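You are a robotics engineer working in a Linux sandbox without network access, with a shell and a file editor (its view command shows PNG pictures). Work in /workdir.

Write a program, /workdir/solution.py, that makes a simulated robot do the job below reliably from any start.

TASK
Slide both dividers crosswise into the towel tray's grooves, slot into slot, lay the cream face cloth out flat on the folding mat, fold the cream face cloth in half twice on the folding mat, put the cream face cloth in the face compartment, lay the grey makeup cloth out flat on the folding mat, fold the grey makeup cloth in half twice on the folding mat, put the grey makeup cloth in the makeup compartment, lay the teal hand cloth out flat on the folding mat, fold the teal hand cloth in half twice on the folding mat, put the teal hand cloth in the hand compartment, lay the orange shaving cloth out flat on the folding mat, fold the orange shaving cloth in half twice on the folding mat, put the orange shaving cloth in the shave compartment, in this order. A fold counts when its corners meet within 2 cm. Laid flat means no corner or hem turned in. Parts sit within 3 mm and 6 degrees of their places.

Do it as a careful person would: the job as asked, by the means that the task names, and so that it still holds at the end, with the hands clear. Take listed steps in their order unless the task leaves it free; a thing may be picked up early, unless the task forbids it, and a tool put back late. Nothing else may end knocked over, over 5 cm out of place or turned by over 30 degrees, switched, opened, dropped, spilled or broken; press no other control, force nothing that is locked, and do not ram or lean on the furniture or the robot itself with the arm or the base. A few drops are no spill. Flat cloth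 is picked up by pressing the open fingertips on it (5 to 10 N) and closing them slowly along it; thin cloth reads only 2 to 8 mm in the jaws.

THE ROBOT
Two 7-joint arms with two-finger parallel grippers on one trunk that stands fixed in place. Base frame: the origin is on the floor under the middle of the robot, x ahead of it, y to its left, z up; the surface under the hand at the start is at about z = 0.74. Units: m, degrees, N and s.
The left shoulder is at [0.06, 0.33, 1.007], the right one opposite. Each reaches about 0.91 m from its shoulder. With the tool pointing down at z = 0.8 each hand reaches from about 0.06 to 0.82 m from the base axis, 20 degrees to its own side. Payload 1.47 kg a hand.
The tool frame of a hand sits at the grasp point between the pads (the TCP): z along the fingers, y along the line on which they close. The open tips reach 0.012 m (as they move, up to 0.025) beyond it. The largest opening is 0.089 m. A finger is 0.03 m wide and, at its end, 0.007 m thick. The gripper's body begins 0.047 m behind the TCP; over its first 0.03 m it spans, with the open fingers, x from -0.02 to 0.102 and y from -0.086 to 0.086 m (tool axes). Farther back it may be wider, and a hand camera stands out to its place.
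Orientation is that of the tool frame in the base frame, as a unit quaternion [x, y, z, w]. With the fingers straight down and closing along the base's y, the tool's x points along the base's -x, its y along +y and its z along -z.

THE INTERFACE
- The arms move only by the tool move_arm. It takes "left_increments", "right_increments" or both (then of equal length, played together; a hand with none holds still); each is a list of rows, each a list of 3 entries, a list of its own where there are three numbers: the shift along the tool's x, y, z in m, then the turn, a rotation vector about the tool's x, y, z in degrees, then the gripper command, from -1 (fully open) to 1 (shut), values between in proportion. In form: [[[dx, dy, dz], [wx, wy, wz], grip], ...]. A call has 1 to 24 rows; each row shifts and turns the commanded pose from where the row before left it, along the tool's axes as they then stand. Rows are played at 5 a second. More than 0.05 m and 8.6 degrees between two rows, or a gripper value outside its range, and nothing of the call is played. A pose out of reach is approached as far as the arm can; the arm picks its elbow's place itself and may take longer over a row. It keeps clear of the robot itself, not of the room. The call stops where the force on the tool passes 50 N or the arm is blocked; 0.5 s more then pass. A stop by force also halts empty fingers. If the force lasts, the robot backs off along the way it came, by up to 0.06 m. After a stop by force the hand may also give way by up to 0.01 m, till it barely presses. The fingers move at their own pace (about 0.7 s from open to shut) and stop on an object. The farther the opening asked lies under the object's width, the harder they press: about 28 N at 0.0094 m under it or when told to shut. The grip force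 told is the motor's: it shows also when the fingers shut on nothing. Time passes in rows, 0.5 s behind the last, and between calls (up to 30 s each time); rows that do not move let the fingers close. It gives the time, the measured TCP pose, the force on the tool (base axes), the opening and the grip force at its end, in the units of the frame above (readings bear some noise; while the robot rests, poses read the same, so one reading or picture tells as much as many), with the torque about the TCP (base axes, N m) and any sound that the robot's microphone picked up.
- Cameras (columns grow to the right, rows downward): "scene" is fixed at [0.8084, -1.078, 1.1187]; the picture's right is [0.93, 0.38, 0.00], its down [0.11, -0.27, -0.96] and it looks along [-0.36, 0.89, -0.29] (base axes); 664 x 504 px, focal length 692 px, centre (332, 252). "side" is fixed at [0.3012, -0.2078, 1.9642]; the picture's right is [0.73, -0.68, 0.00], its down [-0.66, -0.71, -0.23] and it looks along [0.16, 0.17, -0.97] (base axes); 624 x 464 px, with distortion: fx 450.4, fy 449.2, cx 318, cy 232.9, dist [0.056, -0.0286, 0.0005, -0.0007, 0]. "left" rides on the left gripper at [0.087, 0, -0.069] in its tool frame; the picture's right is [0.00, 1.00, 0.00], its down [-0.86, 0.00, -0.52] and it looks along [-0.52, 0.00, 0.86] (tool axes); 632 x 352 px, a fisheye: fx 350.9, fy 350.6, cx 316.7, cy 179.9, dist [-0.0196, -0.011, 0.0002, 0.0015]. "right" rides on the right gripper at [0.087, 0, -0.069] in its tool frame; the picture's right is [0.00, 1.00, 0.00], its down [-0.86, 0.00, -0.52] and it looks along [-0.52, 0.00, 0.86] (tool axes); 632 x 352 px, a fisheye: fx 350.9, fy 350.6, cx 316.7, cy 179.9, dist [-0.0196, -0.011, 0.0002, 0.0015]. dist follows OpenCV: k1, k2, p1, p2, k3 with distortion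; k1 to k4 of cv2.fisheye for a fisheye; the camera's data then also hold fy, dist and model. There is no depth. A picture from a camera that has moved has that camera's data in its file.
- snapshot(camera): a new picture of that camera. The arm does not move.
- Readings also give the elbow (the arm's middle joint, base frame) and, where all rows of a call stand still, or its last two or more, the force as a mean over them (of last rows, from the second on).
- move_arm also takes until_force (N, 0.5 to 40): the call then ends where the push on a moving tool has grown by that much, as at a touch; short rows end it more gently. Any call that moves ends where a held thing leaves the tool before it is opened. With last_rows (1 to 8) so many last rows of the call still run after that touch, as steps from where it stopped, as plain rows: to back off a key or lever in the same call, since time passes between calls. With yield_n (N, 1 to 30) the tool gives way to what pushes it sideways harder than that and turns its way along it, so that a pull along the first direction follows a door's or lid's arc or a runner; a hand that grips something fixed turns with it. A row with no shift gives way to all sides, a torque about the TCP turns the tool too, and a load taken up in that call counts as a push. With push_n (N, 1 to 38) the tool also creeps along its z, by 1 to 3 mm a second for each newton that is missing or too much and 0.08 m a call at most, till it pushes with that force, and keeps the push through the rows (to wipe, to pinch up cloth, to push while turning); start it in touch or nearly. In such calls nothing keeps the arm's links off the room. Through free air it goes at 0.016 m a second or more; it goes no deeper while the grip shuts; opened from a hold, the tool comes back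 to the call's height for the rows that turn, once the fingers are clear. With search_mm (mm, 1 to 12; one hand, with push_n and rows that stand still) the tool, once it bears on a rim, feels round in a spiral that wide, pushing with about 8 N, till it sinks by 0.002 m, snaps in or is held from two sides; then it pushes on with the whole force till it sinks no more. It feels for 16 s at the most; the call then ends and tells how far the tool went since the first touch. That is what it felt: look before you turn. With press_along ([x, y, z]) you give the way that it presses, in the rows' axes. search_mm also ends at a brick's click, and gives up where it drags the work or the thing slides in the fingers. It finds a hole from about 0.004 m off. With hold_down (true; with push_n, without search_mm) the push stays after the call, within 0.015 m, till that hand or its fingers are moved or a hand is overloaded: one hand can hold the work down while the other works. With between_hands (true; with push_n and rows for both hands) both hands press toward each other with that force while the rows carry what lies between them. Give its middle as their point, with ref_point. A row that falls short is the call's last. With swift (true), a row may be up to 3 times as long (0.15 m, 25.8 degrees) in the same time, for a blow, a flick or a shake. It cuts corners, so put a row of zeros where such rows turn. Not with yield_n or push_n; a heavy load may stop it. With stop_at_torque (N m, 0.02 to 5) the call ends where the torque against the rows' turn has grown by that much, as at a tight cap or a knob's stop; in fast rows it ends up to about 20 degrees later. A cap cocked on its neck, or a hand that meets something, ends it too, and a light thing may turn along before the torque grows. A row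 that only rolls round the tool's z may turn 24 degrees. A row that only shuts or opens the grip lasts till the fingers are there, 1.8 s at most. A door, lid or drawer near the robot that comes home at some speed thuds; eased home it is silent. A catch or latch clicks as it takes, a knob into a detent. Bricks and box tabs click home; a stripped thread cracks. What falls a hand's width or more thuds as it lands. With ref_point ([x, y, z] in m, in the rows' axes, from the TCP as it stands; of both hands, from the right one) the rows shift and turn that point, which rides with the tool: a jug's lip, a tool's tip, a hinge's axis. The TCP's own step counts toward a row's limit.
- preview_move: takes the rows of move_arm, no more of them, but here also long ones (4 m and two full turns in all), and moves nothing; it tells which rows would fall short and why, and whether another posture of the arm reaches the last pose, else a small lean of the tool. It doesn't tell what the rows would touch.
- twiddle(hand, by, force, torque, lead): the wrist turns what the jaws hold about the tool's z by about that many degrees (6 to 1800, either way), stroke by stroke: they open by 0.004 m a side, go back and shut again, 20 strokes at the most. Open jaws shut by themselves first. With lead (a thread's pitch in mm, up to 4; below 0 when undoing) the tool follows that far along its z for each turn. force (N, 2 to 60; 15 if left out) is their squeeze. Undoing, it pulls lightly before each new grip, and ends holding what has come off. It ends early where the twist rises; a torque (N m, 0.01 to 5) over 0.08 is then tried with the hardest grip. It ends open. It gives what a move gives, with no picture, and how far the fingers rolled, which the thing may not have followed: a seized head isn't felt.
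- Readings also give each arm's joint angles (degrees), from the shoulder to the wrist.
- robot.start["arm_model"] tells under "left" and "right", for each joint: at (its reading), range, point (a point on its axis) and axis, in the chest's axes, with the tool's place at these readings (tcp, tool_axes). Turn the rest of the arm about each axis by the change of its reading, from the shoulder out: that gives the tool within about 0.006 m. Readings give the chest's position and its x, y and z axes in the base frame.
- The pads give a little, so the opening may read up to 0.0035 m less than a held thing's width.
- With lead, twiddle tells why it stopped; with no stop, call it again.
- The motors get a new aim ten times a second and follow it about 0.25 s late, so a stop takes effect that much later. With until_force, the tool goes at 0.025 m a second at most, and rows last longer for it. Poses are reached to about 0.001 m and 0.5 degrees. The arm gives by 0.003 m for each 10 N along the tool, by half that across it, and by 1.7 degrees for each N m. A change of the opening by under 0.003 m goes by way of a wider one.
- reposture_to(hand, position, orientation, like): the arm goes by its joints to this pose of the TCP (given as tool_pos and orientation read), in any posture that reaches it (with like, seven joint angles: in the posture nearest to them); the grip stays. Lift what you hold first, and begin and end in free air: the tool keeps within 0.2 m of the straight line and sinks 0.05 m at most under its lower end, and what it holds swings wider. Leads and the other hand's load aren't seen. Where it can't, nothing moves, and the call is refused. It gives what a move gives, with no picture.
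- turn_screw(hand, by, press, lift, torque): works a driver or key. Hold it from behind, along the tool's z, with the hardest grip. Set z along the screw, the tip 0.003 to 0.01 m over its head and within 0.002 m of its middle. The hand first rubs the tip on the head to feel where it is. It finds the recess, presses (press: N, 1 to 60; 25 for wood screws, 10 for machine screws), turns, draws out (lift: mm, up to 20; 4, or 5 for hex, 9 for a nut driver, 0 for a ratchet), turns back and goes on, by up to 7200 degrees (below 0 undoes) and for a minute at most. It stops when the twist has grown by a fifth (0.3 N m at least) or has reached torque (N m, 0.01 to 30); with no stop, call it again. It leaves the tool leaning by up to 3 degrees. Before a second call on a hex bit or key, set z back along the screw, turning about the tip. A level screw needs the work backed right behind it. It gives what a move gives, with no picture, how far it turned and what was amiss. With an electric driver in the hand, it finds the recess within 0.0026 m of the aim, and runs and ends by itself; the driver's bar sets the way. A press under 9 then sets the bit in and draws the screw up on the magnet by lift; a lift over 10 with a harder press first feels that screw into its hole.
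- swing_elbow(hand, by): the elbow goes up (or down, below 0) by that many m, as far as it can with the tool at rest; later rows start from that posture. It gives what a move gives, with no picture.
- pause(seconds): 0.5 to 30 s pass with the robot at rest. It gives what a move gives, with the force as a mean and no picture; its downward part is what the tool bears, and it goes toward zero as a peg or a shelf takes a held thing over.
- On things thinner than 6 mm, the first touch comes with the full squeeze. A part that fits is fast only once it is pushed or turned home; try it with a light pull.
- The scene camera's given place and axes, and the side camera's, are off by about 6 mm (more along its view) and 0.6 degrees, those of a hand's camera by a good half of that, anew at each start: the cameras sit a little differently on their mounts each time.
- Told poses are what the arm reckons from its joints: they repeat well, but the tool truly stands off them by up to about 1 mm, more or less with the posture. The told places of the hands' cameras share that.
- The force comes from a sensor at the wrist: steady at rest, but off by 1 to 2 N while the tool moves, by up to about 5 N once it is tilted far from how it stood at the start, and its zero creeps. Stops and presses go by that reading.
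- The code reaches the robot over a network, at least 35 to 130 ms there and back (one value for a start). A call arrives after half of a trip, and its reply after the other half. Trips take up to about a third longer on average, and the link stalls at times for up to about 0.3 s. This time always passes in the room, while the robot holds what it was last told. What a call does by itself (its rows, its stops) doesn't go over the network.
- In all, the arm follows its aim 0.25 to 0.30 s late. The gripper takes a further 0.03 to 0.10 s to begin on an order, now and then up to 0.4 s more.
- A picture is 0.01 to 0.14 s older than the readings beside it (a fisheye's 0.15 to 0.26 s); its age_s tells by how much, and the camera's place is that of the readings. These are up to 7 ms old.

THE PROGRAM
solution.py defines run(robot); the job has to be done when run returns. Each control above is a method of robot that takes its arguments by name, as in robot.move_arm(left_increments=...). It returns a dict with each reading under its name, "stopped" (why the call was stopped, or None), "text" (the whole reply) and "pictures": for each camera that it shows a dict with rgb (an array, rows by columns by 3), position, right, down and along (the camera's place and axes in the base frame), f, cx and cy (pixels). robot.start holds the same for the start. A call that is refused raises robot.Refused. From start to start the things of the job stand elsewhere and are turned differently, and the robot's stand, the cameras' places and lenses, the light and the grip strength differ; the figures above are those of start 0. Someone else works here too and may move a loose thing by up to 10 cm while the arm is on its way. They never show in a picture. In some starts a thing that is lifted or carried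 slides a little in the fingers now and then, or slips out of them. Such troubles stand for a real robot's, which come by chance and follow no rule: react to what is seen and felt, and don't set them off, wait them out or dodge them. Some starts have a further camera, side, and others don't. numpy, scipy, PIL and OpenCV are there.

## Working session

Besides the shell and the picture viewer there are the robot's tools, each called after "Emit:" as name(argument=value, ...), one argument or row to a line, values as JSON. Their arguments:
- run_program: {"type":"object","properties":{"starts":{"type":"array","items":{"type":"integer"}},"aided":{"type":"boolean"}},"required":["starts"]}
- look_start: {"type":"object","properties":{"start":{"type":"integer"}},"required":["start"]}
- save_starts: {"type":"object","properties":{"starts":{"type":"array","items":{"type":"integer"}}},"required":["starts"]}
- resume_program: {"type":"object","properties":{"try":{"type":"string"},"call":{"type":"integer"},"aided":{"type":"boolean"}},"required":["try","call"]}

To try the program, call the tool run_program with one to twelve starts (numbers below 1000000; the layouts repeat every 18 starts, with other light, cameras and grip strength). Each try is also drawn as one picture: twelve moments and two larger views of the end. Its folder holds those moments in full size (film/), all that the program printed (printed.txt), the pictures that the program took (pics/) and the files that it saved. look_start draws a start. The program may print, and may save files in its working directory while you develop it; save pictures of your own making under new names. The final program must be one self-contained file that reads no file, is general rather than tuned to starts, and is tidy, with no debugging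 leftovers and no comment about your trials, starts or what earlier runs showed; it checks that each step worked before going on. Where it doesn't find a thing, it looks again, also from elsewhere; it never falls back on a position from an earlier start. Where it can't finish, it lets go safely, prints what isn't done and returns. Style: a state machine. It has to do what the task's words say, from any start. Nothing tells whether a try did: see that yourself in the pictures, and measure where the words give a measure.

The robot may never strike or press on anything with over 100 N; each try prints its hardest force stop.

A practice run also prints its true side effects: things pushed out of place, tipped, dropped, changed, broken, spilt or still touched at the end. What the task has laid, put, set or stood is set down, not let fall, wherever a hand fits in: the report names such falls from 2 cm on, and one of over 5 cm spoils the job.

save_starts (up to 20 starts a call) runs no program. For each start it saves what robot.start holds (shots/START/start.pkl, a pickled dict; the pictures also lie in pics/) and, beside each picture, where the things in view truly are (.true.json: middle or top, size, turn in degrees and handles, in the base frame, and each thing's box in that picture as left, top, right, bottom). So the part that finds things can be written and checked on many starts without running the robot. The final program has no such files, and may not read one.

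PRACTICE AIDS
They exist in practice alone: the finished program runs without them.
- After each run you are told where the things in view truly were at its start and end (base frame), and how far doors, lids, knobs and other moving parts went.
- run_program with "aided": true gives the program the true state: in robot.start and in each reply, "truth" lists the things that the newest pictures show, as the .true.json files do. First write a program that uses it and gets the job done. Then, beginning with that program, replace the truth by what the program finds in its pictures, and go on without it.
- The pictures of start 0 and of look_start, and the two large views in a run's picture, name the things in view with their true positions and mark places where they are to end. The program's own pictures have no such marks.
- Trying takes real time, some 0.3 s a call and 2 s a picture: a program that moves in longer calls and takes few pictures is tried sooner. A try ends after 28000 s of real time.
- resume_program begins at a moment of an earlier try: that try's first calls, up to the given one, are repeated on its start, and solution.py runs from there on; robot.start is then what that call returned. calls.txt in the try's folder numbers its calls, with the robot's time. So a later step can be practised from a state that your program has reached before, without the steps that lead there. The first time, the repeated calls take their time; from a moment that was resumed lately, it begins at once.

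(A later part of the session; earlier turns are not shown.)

```bash
cd /workdir && cat src/a_head.py src/b_motion.py
```

```text
"""Fits the two dividers into the towel tray, then lays out, folds and stows the four cloths."""
import re
from collections import Counter
from contextlib import suppress
from enum import Enum, auto

import cv2
import numpy as np
from scipy import ndimage, optimize
from scipy.spatial.transform import Rotation

HANDS = ("left", "right")
SIDE = {"left": 1, "right": -1}
FULL_OPEN, ARM_LENGTH, FOLDED_LENGTH, HAND_LENGTH = 0.089, 0.711, 0.215, 0.272
TABLE_Z, MAT_Z, FLOOR_Z, RIM_Z, DIVIDER_Z = 0.740, 0.743, 0.745, 0.780, 0.789
CLEAR_Z = 0.85
CAMERA_FROM_TIPS = (0.087, 0.0, -0.081)
SLABS = {"mat": ((0.1495, 0.1845), MAT_Z), "tray": ((0.1865, 0.1765), RIM_Z)}
SURFACES = {"mat": ("mat",), "tray": ("tray", "wall")}
DIVIDERS = {"short": 0.334, "long": 0.354}
DIVIDER_HEIGHT, GRIP_DEPTH = 0.045, 0.021
GRIP_OFFSET = {"short": 0.0, "long": 0.025}
DIP_OFFSETS = ((-0.003, 0.0), (-0.0035, -0.0015), (-0.0035, 0.0015), (-0.001, 0.0), (-0.0055, 0.0))
CLOTH_SIDE = 0.255
COMPARTMENTS = {"cream": "face", "grey": "makeup", "teal": "hand", "orange": "shave"}

# Colours relative to the table: log brightness, red over green, yellow over blue.
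TONES = {
    "table": (-0.10, 0.00, 0.00), "mat": (-0.80, -0.11, -0.28), "tray": (-0.45, 0.22, 0.45),
    "cream": (-0.10, 0.03, 0.115), "grey": (-0.50, -0.025, -0.135), "teal": (-0.55, -0.67, -0.41),
    "orange": (-0.75, 0.55, 0.80), "wall": (-1.30, 0.37, 0.79), "divider": (-1.30, 0.19, 0.06),
}


class Trouble(Exception):
    """A step that cannot be completed."""


class Interrupted(Exception):
    """A move that ended early, as when a held thing slips out."""


def unit(v):
    v = np.asarray(v, float)
    return v / (np.linalg.norm(v) + 1e-12)


def heading(v):
    return float(np.degrees(np.arctan2(v[1], v[0])))


def direction(degrees):
    return np.array([np.cos(np.radians(degrees)), np.sin(np.radians(degrees))])


def left_of(v):
    return np.array([-v[1], v[0]])


def wrap(degrees, period=360.0):
    return (degrees + period / 2) % period - period / 2


def distance(a, b):
    return float(np.linalg.norm(np.asarray(a) - np.asarray(b)))


def extent(points):
    """The largest distance between two of the points."""
    return max(distance(a, b) for a in points for b in points)


def meeting(a, way_a, b, way_b):
    """Where two lines, each given by a point and a direction, cross."""
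    return a + way_a * ((b - a) @ left_of(way_b)) / (way_a @ left_of(way_b) + 1e-9)


def lifted(xy, z):
    return np.concatenate([xy, np.full(np.shape(xy)[:-1] + (1,), z)], -1)


def other(hand):
    return "right" if hand == "left" else "left"


# ---------------------------------------------------------------- motion

def pose(xy, z, az, width, lean=(0.0, 0.0)):
    """A hand's state: fingertip place, azimuth of its camera side, lean of the fingers (degrees toward x, y), opening."""
    return np.array([xy[0], xy[1], z, az, lean[0], lean[1], width], float)


def changed(p, xy=None, z=None, az=None, width=None, lean=None):
    return pose(p[:2] if xy is None else xy, p[2] if z is None else z, p[3] if az is None else az,
                p[6] if width is None else width, p[4:6] if lean is None else lean)


def shifted(p, xy=(0.0, 0.0), z=0.0, **others):
    return changed(p, xy=p[:2] + xy, z=p[2] + z, **others)


def backed(p, by):
    """The pose drawn back along its fingers."""
    return p - np.r_[rotation_of(p).apply([0, 0, by]), 0, 0, 0, 0]


def rotation_of(p):
    return Rotation.from_rotvec([p[5], -p[4], 0], degrees=True) * Rotation.from_euler("xz", [180, p[3]], degrees=True)


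def tip_reach(width):
    """How far the fingertips stand beyond the TCP; they swing on links of 55 mm."""
    return np.sqrt(0.055 ** 2 - (width / 2 - 0.009) ** 2) - 0.030


def tcp_of(p):
    return p[:3] - rotation_of(p).apply([0, 0, tip_reach(p[6])])


def camera_pose(xy, z, az, lean=0.0):
    """The pose of the open hand that brings its camera to a place."""
    p = pose(xy, z, az, FULL_OPEN, lean * direction(az))
    return p - np.r_[rotation_of(p).apply(CAMERA_FROM_TIPS), 0, 0, 0, 0]


def grip_command(width):
    return float(np.clip(1 - 2 * width / FULL_OPEN, -1, 1))


class Arm:
    """Kinematics of one arm."""

    def __init__(self, start, hand):
        model = start["arm_model"][hand]
        axes, origin = np.array(start["chest axes"]).T, np.array(start["chest position"])
        self.at, self.range = np.array(model["at"]), np.array(model["range"])
        self.points = np.array(model["point"]) @ axes.T + origin
        self.axes = np.array([unit(axes @ a) for a in model["axis"]])
        self.tcp = axes @ model["tcp"] + origin
        self.tool = Rotation.from_matrix(axes @ np.array(model["tool_axes"]).T).as_matrix()
        self.shoulder = self.points[0, :2]

    def forward(self, joints):
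        turn, shift, points, axes = np.eye(3), np.zeros(3), [], []
        steps = Rotation.from_rotvec(self.axes * np.radians(joints - self.at)[:, None]).as_matrix()
        for point, axis, step in zip(self.points, self.axes, steps):
            points.append(turn @ point + shift)
            axes.append(turn @ axis)
            shift, turn = shift + turn @ (point - step @ point), turn @ step
        return turn @ self.tcp + shift, turn @ self.tool, np.array(points), np.array(axes)

    def posture(self, p):
        """Joint angles that reach a pose with the elbow up and the wrist near the middle of its range."""
        goal = rotation_of(p).as_matrix()
        rest = np.array([self.outward(p[:2]) * self.axes[0, 2], 10, 0, 100, 0, 70, 0])
        joints = rest.copy()
        for i in range(60):
            tcp, tool, points, axes = self.forward(joints)
            error = np.r_[tcp_of(p) - tcp, 0.3 * Rotation.from_matrix(goal @ tool.T).as_rotvec()]
            jac = np.vstack([np.cross(axes, tcp - points).T, 0.3 * axes.T])
            inverse = jac.T @ np.linalg.inv(jac @ jac.T + 1e-4 * np.eye(6))
            step = np.degrees(inverse @ error)
            if i < 45:
                step += (np.eye(7) - inverse @ jac) @ ((rest - joints) * [0.1, 0.02, 0.2, 0.02, 0.05, 0.05, 0.02])
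            step *= min(1.0, 15 / (np.abs(step).max() + 1e-9))
            joints = np.clip(joints + step, self.range[:, 0] + 5, self.range[:, 1] - 5)
        return joints

    def outward(self, xy):
        return heading(np.asarray(xy) - self.shoulder)

    def azimuth(self, xy, az, period=360.0):
        """The azimuth equal to az (up to the period) that is nearest to the middle of the wrist's range."""
        return self.outward(xy) + wrap(az - self.outward(xy), period)

    def lean(self, xy, z=MAT_Z, wanted=(0.0, 0.0)):
        """The lean of the fingers, nearest to the wanted one, with which the arm reaches a place."""
        reach = np.asarray(xy) - self.shoulder
        leans = wanted + np.outer(np.arange(0, 70, 0.5), unit(reach))
        fingers = Rotation.from_rotvec(leans @ [[0, -1, 0], [1, 0, 0]], degrees=True).apply([0, 0, -1])
        stretch = np.linalg.norm(lifted(xy, z) - HAND_LENGTH * fingers - self.points[0], axis=1)
        lean = leans[np.maximum(stretch, ARM_LENGTH - 0.06 * np.clip(z - MAT_Z, 0, 0.15)).argmin()]
        nearest = np.sqrt(max(FOLDED_LENGTH ** 2 - (z + HAND_LENGTH - self.points[0, 2]) ** 2, 0))
        too_near = np.degrees((nearest - np.linalg.norm(reach)) / HAND_LENGTH) + lean @ unit(reach)
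        return lean - unit(reach) * max(too_near, 0)

    def reaching(self, p):
        return changed(p, lean=self.lean(p[:2], p[2], p[4:6]))

    def overhead(self, xy, z, az=None, lean=28.0):
        """A pose from which the camera looks down on a place."""
        az = self.outward(xy) if az is None else az
        place = xy - 0.04 * direction(az)
        limit = 0.69 + 0.25 * np.sin(np.radians(lean)) * (direction(az) @ unit(place - self.shoulder))
        place = self.shoulder + unit(place - self.shoulder) * np.clip(distance(place, self.shoulder), 0.22, limit)
        return pose(place, z, az, FULL_OPEN, lean * direction(az))


class Hands:
    """Moves both hands along straight legs between poses and keeps track of what was commanded."""

    def __init__(self, robot):
        self.robot, self.reading = robot, robot.start
        self.arms = {hand: Arm(robot.start, hand) for hand in HANDS}
        self.at = {}
        for hand in HANDS:
            self.resync(hand, 0.0 if self.width(hand) < 0.015 else self.width(hand))

    def width(self, hand):
        return self.reading[hand + "_grip_width"]

    def force(self, hand):
        return np.array(self.reading[hand + "_force"])

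    def torque(self, hand):
        return np.array(self.reading[hand + "_ft_torque"])

    def holds(self, hand):
        return self.at[hand][6] == 0 and self.width(hand) > 0.0008

    def position(self, hand):
        return self.reading[hand + "_tool_pos"] + self.rotation(hand).apply([0, 0, tip_reach(self.width(hand))])

    def rotation(self, hand):
        return Rotation.from_quat(self.reading[hand + "_orientation"])

    def measured(self, hand):
        place, turn = self.position(hand), self.rotation(hand)
        fingers = turn.apply([0, 0, 1])
        lean = unit(fingers[:2]) * np.degrees(np.arctan2(np.linalg.norm(fingers[:2]), -fingers[2]))
        upright = Rotation.from_rotvec([lean[1], -lean[0], 0], degrees=True).inv() * turn
        az = self.arms[hand].azimuth(place[:2], heading(upright.apply([1, 0, 0])))
        return pose(place, place[2], az, self.width(hand), lean)

    def resync(self, hand, width):
        self.at[hand] = changed(self.measured(hand), width=width)

    def reposture(self, hand, goal):
        with suppress(self.robot.Refused):
            self.reading = self.robot.reposture_to(
                hand=hand, position=tcp_of(goal).tolist(), orientation=rotation_of(goal).as_quat().tolist(),
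                like=self.arms[hand].posture(goal).tolist())
            self.at[hand] = changed(goal, width=self.at[hand][6])

    def travel(self, **goals):
        """Brings hands to their goals by way of the free air above the things on the table."""
        goals = {hand: self.arms[hand].reaching(p) for hand, p in goals.items()}
        legs = [{hand: changed(p, z=max(p[2], CLEAR_Z)) for hand, p in goals.items()}]
        if min(self.at[hand][2] for hand in goals) < CLEAR_Z - 0.01:
            legs.insert(0, {hand: changed(self.at[hand], z=max(self.at[hand][2], CLEAR_Z)) for hand in goals})
        if any(self.holds(hand) for hand in goals):
            self.carry(*legs, goals, goals)
        else:
            self.move(*legs, dict(goals, step=0.04), goals, swift=True)
        for hand, goal in goals.items():
            if not self.arrived(hand, goal) or (self.wound_up(hand) and not self.holds(hand)):
                self.move({hand: changed(self.at[hand], z=max(self.at[hand][2], CLEAR_Z + 0.06))})
                self.reposture(hand, self.arms[hand].reaching(changed(goal, z=max(goal[2], CLEAR_Z + 0.06))))
                self.move({hand: goal})
            self.resync(hand, goal[6])

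    def wound_up(self, hand):
        """Whether the first and third joints, which can undo each other, have drifted toward their ends."""
        first, _, third = self.reading[hand + "_joint angles"][:3]
        return abs(first - third) > 170

    def arrived(self, hand, goal):
        return (distance(self.reading[hand + "_tool_pos"], tcp_of(goal)) < 0.006
                and (self.rotation(hand) * rotation_of(goal).inv()).magnitude() < np.radians(4))

    def move(self, *legs, **options):
        """Each leg maps hands to poses; "step" is its pace in m a row and "rows" its least length.

        Returns whether the whole way was played."""
        used = [hand for hand in HANDS if any(hand in leg for leg in legs)]
        pace, turn_pace = (0.07, 20.0) if options.get("swift") else (0.046, 8.2)
        track = {hand: [self.at[hand]] for hand in used}
        for leg in legs:
            spans = {hand: self.arms[hand].reaching(leg[hand]) - track[hand][-1] if hand in leg else np.zeros(7)
                     for hand in used}
            count = int(np.ceil(max([leg.get("rows", 1)] + [max(
                np.linalg.norm(s[:3]) / leg.get("step", pace),
                (np.linalg.norm(s[3:6]) + 0.3 * min(abs(s[3]), np.linalg.norm(s[4:6]))) / turn_pace)
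                for s in spans.values()])))
            for hand in used:
                first = track[hand][-1]
                track[hand] += [first + spans[hand] * (k + 1) / count for k in range(count)]
        rows = [dict(zip(used, poses)) for poses in zip(*track.values())][1:]
        self.play({hand: track[hand][:25] for hand in used}, options)
        stop, short = self.reading["stopped"], self.fell_short()
        if stop and not ("left the tool" in stop and all(self.at[hand][6] > 0 for hand in used)):
            return False
        done = int(re.search(r"\d+", stop or short)[0]) - bool(stop) if stop or short else 24
        return not rows[done:] or self.move(*rows[done:], **options)

    def fell_short(self):
        return next((text for key, text in self.reading.items() if "out of reach" in key), None)

    def carry(self, *legs, **options):
        if not self.move(*legs, **options):
            raise Interrupted

    def play(self, track, options):
        rows = {}
        for hand, poses in track.items():
            turns = [rotation_of(p) for p in poses]
            rows[hand + "_increments"] = [
                [ra.inv().apply(tcp_of(b) - tcp_of(a)).round(6).tolist(),
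                 (ra.inv() * rb).as_rotvec(degrees=True).round(4).tolist(), grip_command(b[6])]
                for a, b, ra, rb in zip(poses, poses[1:], turns, turns[1:])]
        self.reading = self.robot.move_arm(**rows, **options)
        for hand, poses in track.items():
            self.at[hand] = poses[-1]
            if self.reading["stopped"] or self.fell_short():
                self.resync(hand, poses[-1][6])
            elif "push_n" in options:
                fingers = rotation_of(poses[-1]).apply([0, 0, 1])
                crept = (self.position(hand) - poses[-1][:3] - 0.0003 * self.force(hand)) @ fingers
                self.at[hand] = poses[-1] + np.r_[crept * fingers, 0, 0, 0, 0]
```

```bash
cd /workdir && sed -n 1,380p src/g_job.py
```

```text
# ---------------------------------------------------------------- the job

T = dict(do_w=0.05, do_in=0.036, ou_w=0.045, sp_w=0.032, sp_in=0.028, f1_in=0.035, f1_left=0.009, f1_slack=0.0, f1_on=0.0145, f1_deep=0.022, f1_step=0.003, f_z=0.004,
         f1_w=0.026, rel_up=0.004, sm_back=0.05, sm_h=0.0045,
         f2_from_open=0.06, f2_on=0.009, f2_deep=0.0345, f2_fwd=0.0,
         st_off=0.056, st_deep=0.060, st_step=0.0095, st_turn=-3, st_z=0.026)


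SURVEY_POSES = {"left": pose((0.5, 0.27), 1.17, 0, FULL_OPEN, (28, 0)), "right": pose((0.5, -0.33), 1.17, 0, FULL_OPEN, (28, 0))}
LOOK_SHIFTS = ((0.0, 0.0), (-0.08, 0.15), (-0.08, -0.15), (0.08, 0.0))


class State(Enum):
    SURVEY = auto()
    TAKE_DIVIDER = auto()
    INSERT_DIVIDER = auto()
    REGRIP_DIVIDER = auto()
    SEAT_DIVIDER = auto()
    FIND_CLOTH = auto()
    DRAW_OUT = auto()
    CLEAR_MAT = auto()
    OPEN_UP = auto()
    INSPECT = auto()
    SPREAD = auto()
    FOLD_ONCE = auto()
    FOLD_AGAIN = auto()
    STOW = auto()
    CHECK_STOWED = auto()
    UNFOLD = auto()
    RECOVER = auto()
    REVIEW = auto()
    DONE = auto()


class Job:
    """The state machine: each state has a method of its name, which returns the next state."""

    def __init__(self, robot):
        self.robot = robot
        self.hands = Hands(robot)
        self.arms = self.hands.arms
        self.eyes = Eyes(robot, self.hands)
        self.todo = list(DIVIDERS) + list(COMPARTMENTS)
        self.visits = Counter()
        self.quarters, self.stands, self.places = {}, {}, {}
        self.watched = self.watch_pose = self.mat_views = None
        self.cloth = self.pair = self.corners = self.frame = self.tops = self.handle = None
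        self.trailing, self.spreads = CLOTH_SIDE - 0.016, 0

    @property
    def item(self):
        return self.todo[0]

    @property
    def mat(self):
        return self.eyes.slabs["mat"]

    @property
    def tray(self):
        return self.eyes.slabs["tray"]

    def run(self):
        state = State.SURVEY
        try:
            while state is not State.DONE:
                state = self.step(state)
        except (Trouble, self.robot.Refused) as reason:
            print("Not done:", ", ".join(self.todo), "-", reason)
        self.withdraw()

    def step(self, state):
        key = state, len(self.todo)
        self.visits[key] += 1
        if self.visits[key] > (30 if state is State.INSPECT else 12):
            raise Trouble(f"no success at the step {state.name.lower()}")
        try:
            return getattr(self, state.name.lower())()
        except Interrupted:
            return State.RECOVER

    def tries(self, state):
        return self.visits[state, len(self.todo)]

    def next_item(self):
        self.todo.pop(0)
        if not self.todo:
            return State.REVIEW
        return State.TAKE_DIVIDER if self.item in DIVIDERS else State.CLEAR_MAT

    def withdraw(self):
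        """Sets down what is still held and takes the hands clear."""
        hands = self.hands
        holding = [hand for hand in HANDS if self.hands.holds(hand)]
        with suppress(Interrupted):
            if holding and self.item in DIVIDERS:
                self.stand_on_mat()
            elif holding:
                hands.move({hand: changed(hands.at[hand], z=MAT_Z + 0.03) for hand in holding}, until_force=8)
        hands.move({hand: changed(hands.at[hand], width=max(hands.at[hand][6], 0.025)) for hand in HANDS})
        hands.travel(**{hand: changed(hands.at[hand], z=max(hands.at[hand][2], 1.0)) for hand in HANDS})

    # ------------------------------------------------------------ looking

    def aside(self, hand):
        """Where a hand waits while the other one works on the mat."""
        return pose(self.mat.at(0.02, 0.42 * SIDE[hand]), 1.03, 60 * SIDE[hand], FULL_OPEN)

    def step_aside(self, hand):
        if not self.hands.arrived(hand, self.aside(hand)):
            self.hands.travel(**{hand: self.aside(hand)})

    def look_at_table(self, shift=(0.0, 0.0)):
        return self.eyes.look(*HANDS, **{hand: shifted(SURVEY_POSES[hand], shift) for hand in HANDS})

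    def look_at_mat(self, ahead=0.0, height=0.335):
        return self.eyes.look(*HANDS, **{hand: pose(self.mat.at(ahead, 0.125 * side), MAT_Z + height, 90 * side,
                                                    FULL_OPEN, (0, 8 * side)) for hand, side in SIDE.items()})

    def above_tray(self, az):
        return self.arms["right"].overhead(self.tray.centre + 0.02 * direction(az), 1.04, az, 25)

    def look_at_tray(self, az, **others):
        """Measures the tray from above with the right hand's camera, following it if it was moved."""
        width = 0 if self.hands.holds("right") else FULL_OPEN
        for _ in range(4):
            before = self.tray.centre
            view, = self.eyes.look("right", right=changed(self.above_tray(az), width=width), **others)
            if self.eyes.update("tray", [view]) and distance(before, self.tray.centre) < 0.02:
                return view
        raise Trouble("the tray isn't in sight")

    def beside_tray(self):
        """A pose from which the left hand's camera watches the tray."""
        return pose(self.tray.centre + (0, 0.30), 1.0, 90, FULL_OPEN, (0, -22))

    def watch_tray(self):
        """Follows small shifts of the tray with the left hand's camera; tells whether it is still near its place."""
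        misfit, seen = fit_slab(self.tray, "tray", [self.eyes.snap("left")])
        before, self.watched = self.watched or seen, seen
        if misfit > 0.012 or distance(seen.centre, self.tray.centre) > 0.018 or abs(seen.yaw - self.tray.yaw) > 3:
            return False
        self.eyes.slabs["tray"] = self.tray.placed(*self.tray.centre + seen.centre - before.centre,
                                                   self.tray.yaw + seen.yaw - before.yaw)
        return True

    def survey(self):
        for hand in sorted(HANDS, key=lambda h: SIDE[h] * self.hands.at[h][1]):
            self.hands.reposture(hand, SURVEY_POSES[hand])
        views = self.look_at_table(LOOK_SHIFTS[(self.tries(State.SURVEY) - 1) % len(LOOK_SHIFTS)])
        if not all(self.eyes.update(name, views, afresh=True) for name in SLABS):
            return State.SURVEY
        views += self.look_at_mat()
        views += self.eyes.look(*HANDS, left=self.arms["left"].overhead(self.mat.centre, 1.0, -80),
                                right=self.above_tray(-90))
        views += self.eyes.look("right", left=self.beside_tray(), right=self.above_tray(0))
        for az in (90, 150 + self.arms["right"].outward(self.tray.centre)):
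            views += self.eyes.look("right", right=self.above_tray(az))
        self.eyes.update("tray", views[-4:], afresh=True)
        self.eyes.calibrate(views)
        if any(fit_slab(slab, name, views)[0] > 0.003 for name, slab in self.eyes.slabs.items()):
            return State.SURVEY
        self.eyes.mark_table()
        self.quarters = read_labels(views[-3], self.tray)
        self.stands = dict.fromkeys(DIVIDERS, self.eyes.spot_dividers(views[:2]))
        self.note_cloths(views[:2])
        return State.TAKE_DIVIDER

    def note_cloths(self, views):
        grid = table_grid(0.76)
        rgb = composite(views, grid)
        for colour in COMPARTMENTS:
            blob = grid.blob(shows(rgb, colour) & (self.eyes.table.outside(grid.xy) < -0.01), 0.04)
            self.places[colour] = grid.xy[blob].mean(0) if blob.any() else None

    # ------------------------------------------------------------ dividers

    def groove_azimuth(self):
        """The hand's azimuth along the grooves of the divider whose turn it is."""
        return self.arms["right"].azimuth(self.tray.centre, self.tray.yaw + 90 * (self.item == "short") + 35, 180) - 35

    def aim_at_tray(self):
        """Measures the tray with the hand turned as it will be for the divider, and begins to watch it."""
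        self.look_at_tray(self.groove_azimuth(), left=self.beside_tray())
        if distance(self.hands.at["left"][:2], self.beside_tray()[:2]) > 0.02:
            self.hands.travel(left=self.beside_tray())
        self.watched, self.watch_pose = None, self.hands.at["left"]
        self.watch_tray()

    def take_divider(self):
        """Finds the divider where it was last seen standing, or else searches the table, and lifts it by its middle."""
        arm = self.arms["right"]
        shift = np.array(LOOK_SHIFTS[(self.tries(State.TAKE_DIVIDER) - 1) % len(LOOK_SHIFTS)])
        self.aim_at_tray()
        centre, yaw = self.stands[self.item]
        if self.mat.local(centre)[1] > -0.3:
            self.hands.travel(left=self.aside("left"))
        view, = self.eyes.look("right", right=arm.overhead(centre + shift * (0.4, 0.05), 0.93,
                                                           arm.azimuth(centre, yaw + 90, 180), 31))
        divider = find_divider(view, DIVIDERS[self.item], centre, lambda xy: self.tray.outside(xy) > 0.003)
        if divider is None:
            self.stands[self.item] = self.eyes.spot_dividers(self.look_at_table(shift))
        elif self.lift_divider(divider.centre, divider.yaw):
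            return State.INSERT_DIVIDER
        return State.TAKE_DIVIDER

    def lift_divider(self, centre, yaw):
        arm, hands = self.arms["right"], self.hands
        az = arm.azimuth(centre, yaw + 35, 180) - 35
        place = centre - GRIP_OFFSET[self.item] * direction(az)
        grip = pose(place, DIVIDER_Z - GRIP_DEPTH, az, 0.019, arm.lean(place))
        hands.travel(right=backed(grip, 0.045))
        if not hands.move(dict(right=grip, step=0.005), until_force=5):
            return False
        hands.move(dict(right=changed(grip, width=0), rows=2))
        if not 0.002 < hands.width("right") < 0.009:
            hands.move(dict(right=grip))
            return False
        hands.carry(dict(right=backed(hands.at["right"], 0.03), step=0.015),
                    dict(right=changed(hands.at["right"], z=0.845), step=0.025))
        return True

    def insert_divider(self):
        """Wiggles one end into its groove, keeps it pushed against the wall, and wiggles the other end in."""
        hands, half = self.hands, DIVIDERS[self.item] / 2
        ahead, aside = DIP_OFFSETS[self.tries(State.REGRIP_DIVIDER) % len(DIP_OFFSETS)]

        def holding(farther, z, pitch, sway=0.0, **pace):
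            """The leg that brings the divider's leading lower corner to this height, so much farther than it dips."""
            az = self.groove_azimuth()
            corner = self.tray.centre + (half + ahead + farther) * direction(az) + (aside + sway) * direction(az + 90)
            p = pose(corner, z, az, 0, -pitch * direction(az))
            p[:3] -= rotation_of(p).apply([half + GRIP_OFFSET[self.item], 0, DIVIDER_HEIGHT - GRIP_DEPTH])
            return dict(right=p, **pace)

        def wiggle(first, last, swings):
            return [holding(*stage, 0.0025 * np.sin(k * np.pi / 4), step=0.005)
                    for k, stage in enumerate(np.linspace(first, last, 8 * swings + 1))]

        hover, dipped = holding(0, RIM_Z + 0.02, 5), RIM_Z - 0.014
        hands.carry(hover, dict(hover, left=self.watch_pose))
        if not self.watch_tray():
            self.aim_at_tray()
            return State.INSERT_DIVIDER
        hands.resync("right", 0)
        free = hands.torque("right")
        entered = hands.move(hover, *wiggle((0, RIM_Z, 5), (0, dipped, 5), 2), until_force=7)
        torque = hands.torque("right") - free
        self.note("dip", entered, torque)
        if not entered or torque[:2] @ direction(self.groove_azimuth() + 90) < -0.2:
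            return State.REGRIP_DIVIDER
        hands.move(holding(0.005, dipped, 4, step=0.002), *wiggle((0.0065, dipped, 2.5), (0.009, dipped, 0), 2), until_force=12)
        self.note("level", hands.force("right"), hands.torque("right") - free)
        hands.move(holding(0.0085, FLOOR_Z - 0.002, 0, step=0.005), until_force=8)
        height = hands.position("right")[2] + GRIP_DEPTH - DIVIDER_Z
        self.note("down", height, hands.force("right"))
        if height > 0.014 and hands.holds("right"):
            return State.REGRIP_DIVIDER
        hands.move(dict(right=changed(hands.at["right"], width=0.02)))
        return State.SEAT_DIVIDER

    def regrip_divider(self):
        """Stands the divider on the mat, which sets it level again, and takes it anew at the full depth."""
        hands = self.hands
        if not self.hands.holds("right"):
            raise Interrupted
        self.stand_on_mat()
        grip = changed(hands.at["right"], z=MAT_Z + DIVIDER_HEIGHT - GRIP_DEPTH, width=0.009)
        hands.move(dict(right=changed(hands.at["right"], width=0.009)), dict(right=grip, rows=3),
                   dict(right=changed(grip, width=0), rows=2))
        hands.carry(dict(right=changed(grip, z=0.845, width=0), step=0.025))
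        return State.INSERT_DIVIDER

    def stand_on_mat(self):
        hands = self.hands
        hands.carry(dict(right=changed(hands.at["right"], z=0.845), step=0.015))
        hands.travel(left=self.aside("left"))
        over = pose(self.mat.at(-0.09, -0.015), 0.845, hands.at["right"][3], 0)
        hands.carry(dict(right=over), dict(right=changed(over, z=0.80), step=0.025))
        hands.move(dict(right=changed(over, z=MAT_Z + 0.015), step=0.005), until_force=8)

    def note(self, *what):
        pass

    def seat_divider(self):
        """Presses the divider home near both ends, which also measures its height, and looks at it."""
        hands, az = self.hands, self.groove_azimuth()
        middle, heights = hands.at["right"][:2] + GRIP_OFFSET[self.item] * direction(az), []
        for side in (1, -1):
            over = pose(middle + 0.11 * side * direction(az), DIVIDER_Z + 0.035, az, 0)
            hands.move(dict(right=changed(hands.at["right"], z=over[2]), step=0.02), dict(right=over, rows=3))
            hands.move(dict(right=changed(over, z=DIVIDER_Z - 0.008), step=0.005), until_force=6)
            heights.append(hands.position("right")[2] - DIVIDER_Z)
        self.note("seat", np.round(heights, 4))
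        view = self.look_at_tray(0)
        if max(heights) > 0.004 and self.lift_divider(middle, az):
            return State.REGRIP_DIVIDER
        if np.abs(heights).max() < 0.004 and self.divider_sits(self.item, view):
            return self.next_item()
        return State.TAKE_DIVIDER

    def divider_sits(self, name, view):
        """Whether the divider's top edge, less yellow than the tray, runs along the tray's middle line."""
        strip = Grid(self.tray.centre, (0.15, 0.02), DIVIDER_Z, yaw=self.tray.yaw + 90 * (name == "short"))
        halves = np.array([np.nanmedian(half, 0) for half in np.array_split(tones(view.sample(strip.points))[..., 2], 2)])
        dips = ndimage.uniform_filter1d(np.percentile(halves, 70, axis=1)[:, None] - halves, 5)
        self.note("sits", dips.max(1), dips.argmax(1) - 20)
        return dips.max(1).min() > 0.09 and np.abs(dips.argmax(1) - 20).max() <= 4

    # ------------------------------------------------------------ gripping cloth

    def pinch(self, **poses):
        """Presses the open fingertips on the cloth and closes them along it."""
        hands = self.hands
        start = {hand: backed(p, 0.010) for hand, p in poses.items()}
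        shut = {hand: changed(p, width=0) for hand, p in start.items()}
        hands.travel(**start)
        hands.move(dict(start, rows=3), dict({h: changed(p, az=p[3] + 1.5) for h, p in shut.items()}, rows=5),
                   dict(shut, rows=3), push_n=7)
        self.note("pinch", *[hands.width(hand) for hand in poses])
        if not all(hands.holds(hand) for hand in poses):
            raise Interrupted

    def scoop(self, edges, inward, depth, thickness):
        """Takes all layers at an edge: one fingertip presses on them while the other closes in from the mat.

        edges maps each hand to its place on the edge and its azimuth."""
        def closing(share, **pace):
            leg = {}
            for hand, (edge, az) in edges.items():
                width = (depth + np.clip(-0.006 - self.mat.outside(edge), -0.003, 0.006)) * share
                gap = max(width, 1.7 * thickness)
                leg[hand] = pose(edge + inward * (depth - gap / 2), MAT_Z + thickness / 2 + 0.004, az, width,
                                 inward * np.degrees(np.arcsin(thickness / (gap + 0.007))))
            return dict(leg, **pace)

        hands = self.hands
        hands.travel(**{hand: self.aside(hand) for hand in HANDS} | closing(1))
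        hands.move(closing(1, rows=4), *map(closing, np.linspace(0.88, 0, 8)), closing(0, rows=3), push_n=7)
        self.note("scoop", *[hands.width(hand) for hand in edges])
        if not all(hands.holds(hand) and hands.width(hand) > 0.7 * thickness
                   and np.linalg.norm(hands.force(hand)[:2]) < 20 for hand in edges):
            raise Interrupted

    def let_go(self, holding, outward, width=0.02, sweep=0.035):
        """Opens, and strokes outward with the inner finger, which turns the held hem out."""
        at = {hand: shifted(self.hands.at[hand], (width - 0.02) / 2 * outward, width=width) for hand in holding}
        self.hands.move(dict({h: shifted(p, z=T["rel_up"]) for h, p in at.items()}, rows=3),
                        dict({h: shifted(p, sweep * outward, 2 * T["rel_up"]) for h, p in at.items()}, step=0.01),
                        dict({h: shifted(p, 1.15 * sweep * outward, 0.06) for h, p in at.items()}, step=0.03))

    def lay_down(self, span, length):
        """Lifts the cloth by both hands till it hangs free, and draws it down across the mat, away from the robot."""
        hands, mat = self.hands, self.mat
        first = dict(hands.at)
        line = first["left"][:2] - first["right"][:2]
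        turn = wrap(mat.yaw + 90 - heading(line))
        begin = mat.local((first["left"][:2] + first["right"][:2]) / 2)

        def both(middle, height, share=1.0, **pace):
            reach = direction(heading(line) + turn * share) * np.interp(share, (0, 1), (np.linalg.norm(line), span)) / 2
            places = {hand: mat.at(middle) + side * reach for hand, side in SIDE.items()}
            return dict({hand: pose(xy, MAT_Z + height, first[hand][3] + turn * share, 0, first[hand][4:6] * (1 - share))
                         for hand, xy in places.items()}, **pace)

        hands.carry(*[both(begin + ((-0.05, 0) - begin) * s, 0.22 * s, s * s) for s in (0.2, 0.4, 0.6, 0.8, 1.0)],
                    both((-0.19, 0), 0.27), both((-0.19, 0), 0.27))
        end = length - 0.135
        hands.carry(both((end - 0.035, 0), 0.06, step=0.035), both((end, 0), 0.012, step=0.025))
        self.let_go(HANDS, mat.axes[0])

    def recover(self):
        """Sets down on the mat whatever is still held after a broken-off move."""
        holding = [hand for hand in HANDS if self.hands.holds(hand)]
        if self.item in DIVIDERS:
            if holding:
                return State.REGRIP_DIVIDER
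            self.stands[self.item] = self.hands.at["right"][:2], self.hands.at["right"][3]
            return State.TAKE_DIVIDER
        hands = self.hands
        raised = [hand for hand in holding if hands.at[hand][2] > MAT_Z + 0.04]
```

```bash
cd /workdir && sed -n 380,720p src/g_job.py
```

```text
        raised = [hand for hand in holding if hands.at[hand][2] > MAT_Z + 0.04]
        if len(raised) == 2:
            self.lay_down(distance(hands.at["left"][:2], hands.at["right"][:2]), 0.23)
            return State.INSPECT
        if raised:
            self.step_aside(other(raised[0]))
            self.trail(raised[0], hands.at[raised[0]][3])
            return State.OPEN_UP
        shut = [hand for hand in HANDS if hands.at[hand][6] == 0] or HANDS
        self.places[self.item] = np.mean([hands.at[hand][:2] for hand in shut], 0)
        self.let_go(shut, np.zeros(2), width=0.05)
        return State.INSPECT if self.mat.outside(self.places[self.item]) < 0.02 else State.FIND_CLOTH

    # ------------------------------------------------------------ laying out

    def intruder(self):
        """The colour, outline and innermost point of another cloth that reaches onto the mat, or None."""
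        for colour in self.todo[1:]:
            cloth = self.eyes.cloth(colour, self.mat_views, self.mat.centre)
            if cloth and self.mat.outside(cloth.points).min() < -0.016:
                return colour, cloth, cloth.points[self.mat.outside(cloth.points).argmin()]
        return None

    def clear_mat(self):
        """Lifts the tip of another cloth off the mat."""
        if len(self.todo) > 1 and self.tries(State.CLEAR_MAT) < 8:
            self.measure_mat()
            if intruder := self.intruder():
                colour, cloth, tip = intruder
                x, y = self.mat.local(cloth.centre)
                axis, hand = int(y - 0.035 > x), "left" if self.mat.local(tip)[1] > -0.05 else "right"
                way = self.mat.axes[axis] * (self.mat.half[axis] + 0.01 - self.mat.local(tip)[axis])
                near = cloth.points[np.linalg.norm(cloth.points - tip, axis=1) < 0.05].mean(0)
                place = tip + 0.03 * unit(near - tip)
                self.step_aside(other(hand))
                self.pinch(**{hand: pose(place, MAT_Z, self.arms[hand].azimuth(place, heading(way), 180), 0.04)})
                held = self.hands.at[hand]
                self.hands.carry({hand: shifted(held, way / 2, np.linalg.norm(way) / 2), "step": 0.02},
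                                 {hand: shifted(held, way, 0.015), "step": 0.02})
                self.let_go([hand], np.zeros(2), width=0.04)
                self.places[colour] = cloth.centre + way / 2
                return State.CLEAR_MAT
        return State.FIND_CLOTH

    def find_cloth(self):
        """Looks down on the cloth where it was last seen, or else searches the table for it."""
        for shift in LOOK_SHIFTS:
            for height in (0.98, 1.02, 1.08):
                place = self.places[self.item]
                if place is None:
                    break
                hand = "left" if self.mat.local(place)[1] > 0 else "right"
                views = self.eyes.look(hand, **{hand: self.arms[hand].overhead(place, height),
                                                other(hand): self.aside(other(hand))})
                if self.see_cloth(views, place):
                    return State.DRAW_OUT
            self.note_cloths(self.look_at_table(shift))
        raise Trouble(f"the {self.item} cloth isn't in sight")

    def see_cloth(self, views, place, *window):
        """Notes the cloth's outline and place; tells whether all that lies on the table is in sight."""
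        self.cloth = self.eyes.cloth(self.item, views, place, *window)
        self.places[self.item] = self.cloth and self.cloth.centre
        return bool(self.cloth) and (self.eyes.table.outside(self.cloth.cut.reshape(-1, 2)) < -0.002).sum() < 60

    def draw_out(self):
        """Picks the cloth up by its plainest corner and trails it over the mat."""
        def worth(choice):
            corner, hand = choice
            lean = np.linalg.norm(self.arms[hand].lean(corner.tip))
            return (corner.merit - 0.012 * lean - (lean > 32) - (self.tray.outside(corner.tip) < 0.035)
                    - 0.003 * np.linalg.norm(self.trail_poses(hand, 0)[0][4:6])
                    + 0.02 * SIDE[hand] * np.sign(self.mat.local(corner.tip)[1]))

        corners = self.cloth.corners() or [Corner(self.cloth.points, self.cloth.points[:, 0].argmax())]
        corner, hand = max(((c, hand) for c in corners for hand in HANDS), key=worth)
        arm, place = self.arms[hand], corner.tip + T["do_in"] * corner.inward
        lean = arm.lean(place)
        az = arm.outward(place) if np.linalg.norm(lean) > 4 else arm.azimuth(place, heading(corner.inward), 180)
        self.note("corner", hand, corner.tip, round(corner.merit, 2), lean)
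        return self.pull(hand, pose(place, self.ground(place), az, T["do_w"], lean), corner.inward)

    def pull(self, hand, grip, inward):
        """Pinches the cloth near a corner, lifts it till it hangs free, and trails it over the mat."""
        arm, centre, az = self.arms[hand], self.cloth.centre, grip[3]
        self.step_aside(other(hand))
        self.pinch(**{hand: grip})
        way = (((grip[:2] + centre) / 2, 0.95), (centre + 0.4 * (self.mat.centre - centre), 1.12))
        if self.tray.outside(centre) < 0.05:
            way = (way[0], (centre, 1.15), (self.mat.at(0, -0.14), 1.15))
        self.hands.carry(*[{hand: pose(xy, z, az, 0, arm.lean(xy, z))} for xy, z in way])
        self.trail(hand, az + self.mat.yaw - 90 * SIDE[hand] - heading(inward))
        return State.OPEN_UP

    def ground(self, xy):
        return MAT_Z if self.mat.outside(xy) < 0.01 else TABLE_Z

    def trail_poses(self, hand, az):
        arm = self.arms[hand]
        way = [(self.mat.at(0.0, 0.04 + SIDE[hand] * y), MAT_Z + z) for y, z in ((-0.18, 0.375), (0.08, 0.06), (0.195, 0.03))]
        az = arm.outward(way[1][0]) + np.clip(wrap(az - arm.outward(way[1][0])), -135, 135)
        return [pose(xy, z, az, 0, arm.lean(xy, z)) for xy, z in way]

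    def trail(self, hand, az):
        """Draws the hanging cloth down along the mat toward the hand's own side; its lowest corner trails behind."""
        first, *rest = self.trail_poses(hand, az)
        self.hands.carry({hand: first}, swift=True)
        self.hands.carry(*[{hand: p, "step": 0.04} for p in rest])
        self.places[self.item], self.spreads = self.mat.at(0, 0.04), 0

    def open_up(self):
        """The free hand takes the hem near the trailing corner; laid down by both, the cloth shows a whole edge."""
        holder = next(hand for hand in HANDS if self.hands.at[hand][6] == 0)
        hand, held = other(holder), self.hands.at[holder][:2]
        side = SIDE[hand]
        views = self.eyes.look(hand, **{hand: pose(held + 0.35 * side * self.mat.axes[1], 0.98, 90 * side, FULL_OPEN,
                                                   (0, 8 * side))})
        self.see_cloth(views, self.mat.centre)
        corners = [c for c in self.cloth.corners() if distance(c.tip, held) > 0.24] if self.cloth else []
        if not corners:
            self.let_go([holder], -side * self.mat.axes[1], sweep=0.01)
            return State.INSPECT
        corner = max(corners, key=lambda c: distance(c.tip, held) + 0.03 * c.merit)
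        way = 1 if corner.on_length > corner.back_length else -1
        before, hem, after = np.take(self.cloth.points, corner.index + way * np.array([60, 72, 84]), 0, mode="wrap")
        place = hem + 0.018 * way * left_of(unit(after - before))
        self.note("hem", corner.tip, round(corner.angle), corner.on_length, corner.back_length, round(distance(corner.tip, held), 3))
        az = 90 * side + wrap(heading(place - held) - 90 * side)
        self.pinch(**{hand: pose(place, self.ground(place), self.within_wrist(hand, place, az), T["ou_w"])})
        self.lay_down(distance(place, held) - 0.005, 0.23)
        return State.INSPECT

    def within_wrist(self, hand, place, az):
        """The azimuth, or its opposite where the wrist can't turn so far."""
        turn = az - self.arms[hand].outward(place)
        return az if abs(turn) < 165 else az - 180 * np.sign(turn)

    def measure_mat(self, *viewpoint):
        self.mat_views, before = self.look_at_mat(*viewpoint), self.mat.centre
        if self.eyes.update("mat", self.mat_views) and distance(before, self.mat.centre) > 0.02:
            self.mat_views = self.look_at_mat(*viewpoint)

    def inspect(self):
        """Decides whether the cloth lies flat on the mat, can be spread by one edge, or has to be drawn out anew."""
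        self.measure_mat()
        if not self.see_cloth(self.mat_views, self.mat.centre):
            return State.FIND_CLOTH
        corners, stray = self.cloth.quadrangle()
        corners = np.roll(corners, -int(self.mat.local(corners).sum(1).argmax()), 0)
        sides = np.linalg.norm(corners - np.roll(corners, -1, 0), axis=1)
        yaw = heading(corners[0] - corners[2] + left_of(corners[3] - corners[1])) - 45
        self.note("rect", self.mat.local(corners).round(3).tolist(), sides.round(3), round(stray, 4), round(self.cloth.area, 4), yaw)
        if stray < 0.008 and np.abs(sides - CLOTH_SIDE).max() < 0.011 and abs(wrap(yaw - self.mat.yaw)) < 12:
            self.corners = np.array([self.cloth.farthest(direction(yaw + turn)) + 0.002 * direction(yaw + 90 * np.sign(turn))
                                     for turn in (45, 135, -135, -45)])
            self.frame = Slab(self.corners[1], yaw, (0, 0), MAT_Z)
            if (self.mat.outside(self.corners) < (-0.007, -0.011, -0.002, -0.007)).all():
                return State.FOLD_ONCE
            self.trailing -= 0.7 * np.clip(self.mat.local(corners.mean(0))[0] - 0.001, -0.02, 0.02)
        self.pair = self.best_edge()
        doubled = self.spreads >= 2 and self.cloth.area < 0.75 * CLOTH_SIDE ** 2
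        return State.SPREAD if self.pair and not doubled else State.DRAW_OUT

    def best_edge(self):
        """The two corners, in counter-clockwise order, that most likely have one whole hem between them."""
        best, corners = (0.12, None), self.cloth.corners()
        for a in corners:
            for b in corners:
                hem, chord = self.cloth.stretch(a.index, b.index), distance(a.tip, b.tip)
                if 0.215 < chord < CLOTH_SIDE + 0.012 and len(hem) < 290:
                    worth = (np.sqrt((a.merit + 0.03) * (b.merit + 0.03)) * np.exp(-((chord - CLOTH_SIDE) / 0.035) ** 2)
                             * (1 - 0.8 * self.mat.local((a.tip + b.tip) / 2)[0]))
                    if worth > best[0] and min(self.tray.outside(a.tip), self.tray.outside(b.tip)) > 0.02:
                        best = worth, (a, b)
        self.note("edge", round(best[0], 2), best[1] and [c.tip for c in best[1]])
        return best[1]

    def spread(self):
        """Takes two neighbouring corners and lays the cloth down flat."""
        a, b = self.pair
        self.spreads += 1
        grips = [(a.tip + T["sp_in"] * a.on + 0.012 * left_of(a.on), -a.on),
                 (b.tip + T["sp_in"] * b.back - 0.012 * left_of(b.back), -b.back)]
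        grips = dict(zip(HANDS, sorted(grips, key=lambda grip: -grip[0][1])))
        poses = {}
        for hand, (place, outward) in grips.items():
            az = self.within_wrist(hand, place, 90 * SIDE[hand] + wrap(heading(outward) - 90 * SIDE[hand]))
            poses[hand] = pose(place, self.ground(place), az, T["sp_w"], self.arms[hand].lean(place))
        self.pinch(**poses)
        self.lay_down(max(distance(grips["left"][0], grips["right"][0]), CLOTH_SIDE - 0.008 - 2 * T["sp_in"]), self.trailing)
        return State.INSPECT

    # ------------------------------------------------------------ folding and stowing

    def fold_over(self, ends, layers):
        """Carries the held hem over in an arch to the given places, lets it go there and smooths it out."""
        first = {hand: self.hands.at[hand] for hand in ends}
        ways = {hand: ends[hand] - first[hand][:2] for hand in ends}
        way = np.mean(list(ways.values()), 0)
        top = 0.425 * np.linalg.norm(way)
        self.hands.carry(*[dict({hand: shifted(p, ways[hand] * share, z, lean=p[4:6] * (1 - share))
                                 for hand, p in first.items()}, step=0.025)
                           for share, z in ((0.4, top), (0.6, top), (1.0, T["f_z"] * layers))])
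        self.note("held")
        self.let_go(ends, unit(way), 0.045, 0.0)
        self.note("free")
        self.smooth({hand: end - T["sm_back"] * unit(way) for hand, end in ends.items()}, unit(way), layers)

    def smooth(self, pins, outward, layers, stroke=0.07):
        """Pins the layers with one fingertip, so that they can't shift, and strokes the hem flat with the other."""
        def opening(width, z=0.0, **pace):
            lean = outward * np.degrees(np.arcsin(T["sm_h"] / (width + 0.007)))
            return dict({hand: pose(pin + outward * width / 2, MAT_Z + 0.0029 * layers + T["sm_h"] / 2 + z,
                                    self.hands.at[hand][3], width, lean) for hand, pin in pins.items()}, **pace)

        self.hands.move(opening(0.01, 0.05, rows=2), opening(0.01, 0.015, rows=2), opening(0.01, rows=2), opening(0.01),
                        *map(opening, np.linspace(0.01, stroke, 8)), opening(stroke, rows=2),
                        opening(stroke, 0.015), opening(stroke, 0.06))

    def see_folded(self, size, z):
        """Looks closely at the folded cloth; tells whether its outline fills the place that the fold should leave."""
        self.measure_mat(-0.135, 0.19)
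        self.see_cloth(self.mat_views, self.mat.centre, 0.2, z)
        if not self.cloth:
            return False
        local = self.frame.local(self.cloth.points)
        misfit = np.r_[local.min(0), local.max(0)] - (0, -size[1], size[0], 0)
        self.note("box", misfit, self.cloth.area)
        return np.abs(misfit).max() < 0.035

    def fold_once(self):
        """Both hands bring the far corners onto the near ones.

        They end a little to the left, since the second fold will shift the two layers against each other."""
        far_left, near_left, near_right, far_right = self.corners
        ahead, left = self.frame.axes
        edges, ends = {}, {}
        for hand, far, near in (("left", far_left, near_left), ("right", far_right, near_right)):
            inset = -T["f1_in"] * SIDE[hand] * left
            edges[hand] = self.cloth.border(far + inset, ahead), self.frame.yaw + 90 * SIDE[hand]
            ends[hand] = (self.cloth.border(near + inset, -ahead) + (T["f1_deep"] - T["f1_on"]) * ahead
                          + (T["f1_left"] - T["f1_slack"] * SIDE[hand]) * left)
        self.scoop(edges, -ahead, T["f1_deep"], T["f1_step"])
        self.fold_over(ends, 2)
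        self.note("f1")
        if not self.see_folded((CLOTH_SIDE / 2, CLOTH_SIDE), MAT_Z + 0.005):
            return State.FIND_CLOTH
        self.tops = [top_corner(view, self.cloth.farthest(side * left - ahead), (ahead, -side * left), MAT_Z + 0.011)
                     for view, side in zip(self.mat_views, SIDE.values())]
        if any(top is None for top in self.tops):
            return State.DRAW_OUT
        gaps = (self.tops - self.corners[1:3]) @ self.frame.axes.T
        self.note("gaps", gaps.round(4).tolist())
        self.handle = "left", self.tops[0], MAT_Z + 0.006
        return State.FOLD_AGAIN if (np.abs(gaps - ((0.002, 0.008), (-0.006, 0.009))) < (0.011, 0.007)).all() else State.UNFOLD

    def fold_again(self):
        """The right hand brings the right end, both layers, onto the left end."""
        far_left, near_left, near_right, far_right = self.corners
        ahead, left = self.frame.axes
        skew = (self.tops[0] - near_left - self.tops[1] + near_right) @ ahead
        edge = near_right + T["f2_from_open"] * unit(far_right - near_right)
        goal = near_left + (T["f2_from_open"] + skew / 2 + T["f2_fwd"]) * unit(far_left - near_left)
        way = unit(goal - edge)
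        self.scoop({"right": (edge, heading(way) - 90)}, way, T["f2_deep"], 0.007)
        self.fold_over({"right": goal - (T["f2_deep"] - T["f2_on"]) * way}, 4)
        self.note("f2")
        if not self.see_folded((CLOTH_SIDE / 2, CLOTH_SIDE / 2), MAT_Z + 0.014):
            return State.FIND_CLOTH
        tips = self.cloth.tips(self.frame.yaw)
        top = top_corner(self.mat_views[0], tips[1], (ahead, -left), MAT_Z + 0.023)
        if top is None:
            return State.DRAW_OUT
        self.handle = "left", top, MAT_Z + 0.018
        self.note("packet", self.frame.local([self.tops[0], top, *tips]).round(4).tolist(), extent([near_left, self.tops[0], top, *tips]))
        return State.STOW if extent([near_left, self.tops[0], top, *tips]) < T.get("lim", 0.019) else State.UNFOLD

    def unfold(self):
        """Takes a cloth whose corners don't meet by its top layer, to lay it out anew."""
        hand, corner, z = self.handle
        inward = direction(self.mat.yaw - 45)
        return self.pull(hand, pose(corner + 0.04 * inward, z, self.mat.yaw + 90, 0.04), inward)

    def compartment(self, colour):
        middle = self.tray.at(self.quarters[COMPARTMENTS[colour]] * (self.tray.half / 2 - 0.0028))
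        return Slab(middle, self.tray.yaw, self.tray.half / 2 - 0.006, FLOOR_Z)

    def stow(self):
        """Takes the folded cloth by all its layers and trails it in over the far wall, which keeps the layers taut."""
        def over(way, z, **pace):
            return dict(right=pose(place + way * direction(yaw), FLOOR_Z + z, yaw + 90 + T["st_turn"], 0), **pace)

        hands, ahead = self.hands, self.frame.axes[0]
        self.look_at_tray(60, left=self.aside("left"))
        self.scoop({"right": (self.cloth.border(self.frame.at(0, -T["st_off"]), -ahead), self.frame.yaw + 90)}, ahead,
                   T["st_deep"], T["st_step"])
        held, yaw = hands.at["right"], wrap(self.tray.yaw, 90)
        place = Slab(self.compartment(self.item).centre, yaw, (0, 0), 0).at(self.frame.local(held[:2]) + (-0.057, 0.055))
        hands.carry(*[dict(right=shifted(held, way * ahead, z), step=0.025)
                      for way, z in ((0.014, 0.036), (0.06, 0.09), (0.06, 0.17))], over(0.125, 0.17, step=0.04))
        self.note("hang")
        hands.carry(*[over(*stage, step=0.02) for stage in ((0.125, 0.10), (0.05, 0.07), (0.02, 0.05), (0, T["st_z"]))])
        self.note("held")
        self.let_go(["right"], -direction(yaw), 0.055, 0.0)
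        self.note("laid")
        self.smooth({"right": place}, -direction(yaw), 5, 0.055)
        return State.CHECK_STOWED

    def lies_inside(self, colour, view):
        """The outline of a cloth that lies wholly within its compartment, or None."""
        room = self.compartment(colour)
        cloth = self.eyes.cloth(colour, [view], room.centre, 0.16, RIM_Z - 0.005)
        self.note("inside", cloth and (room.outside(cloth.points).max(), cloth.area))
        return cloth if cloth and room.outside(cloth.points).max() < 0.004 and cloth.area > 0.012 else None

    def check_stowed(self):
        """Sees that the cloth lies in its compartment and that its corners still meet."""
        self.cloth, yaw = self.lies_inside(self.item, self.look_at_tray(60)), wrap(self.tray.yaw, 90)
        self.places[self.item] = self.compartment(self.item).centre
        if not self.cloth:
            return State.FIND_CLOTH
        corner = self.cloth.farthest(direction(yaw + 135))
        view, = self.eyes.look("right", right=camera_pose(corner + 0.015 * direction(yaw + 135), FLOOR_Z + 0.24, 90, 14))
        near = self.eyes.cloth(self.item, [view], corner, 0.14, FLOOR_Z + 0.012)
        tips = (near or self.cloth).tips(yaw)
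        top = top_corner(view, tips[1], (direction(yaw), direction(yaw - 90)), FLOOR_Z + 0.022)
        self.handle = "right", corner if top is None else top, FLOOR_Z + 0.018
        self.note("tray", top is not None and (tips - top).round(4).tolist(), top is not None and extent([top, *tips]))
        return self.next_item() if top is not None and extent([top, *tips]) < T.get("lim2", 0.019) else State.UNFOLD

    def review(self):
        return State.DONE


def run(robot):
    Job(robot).run()
```

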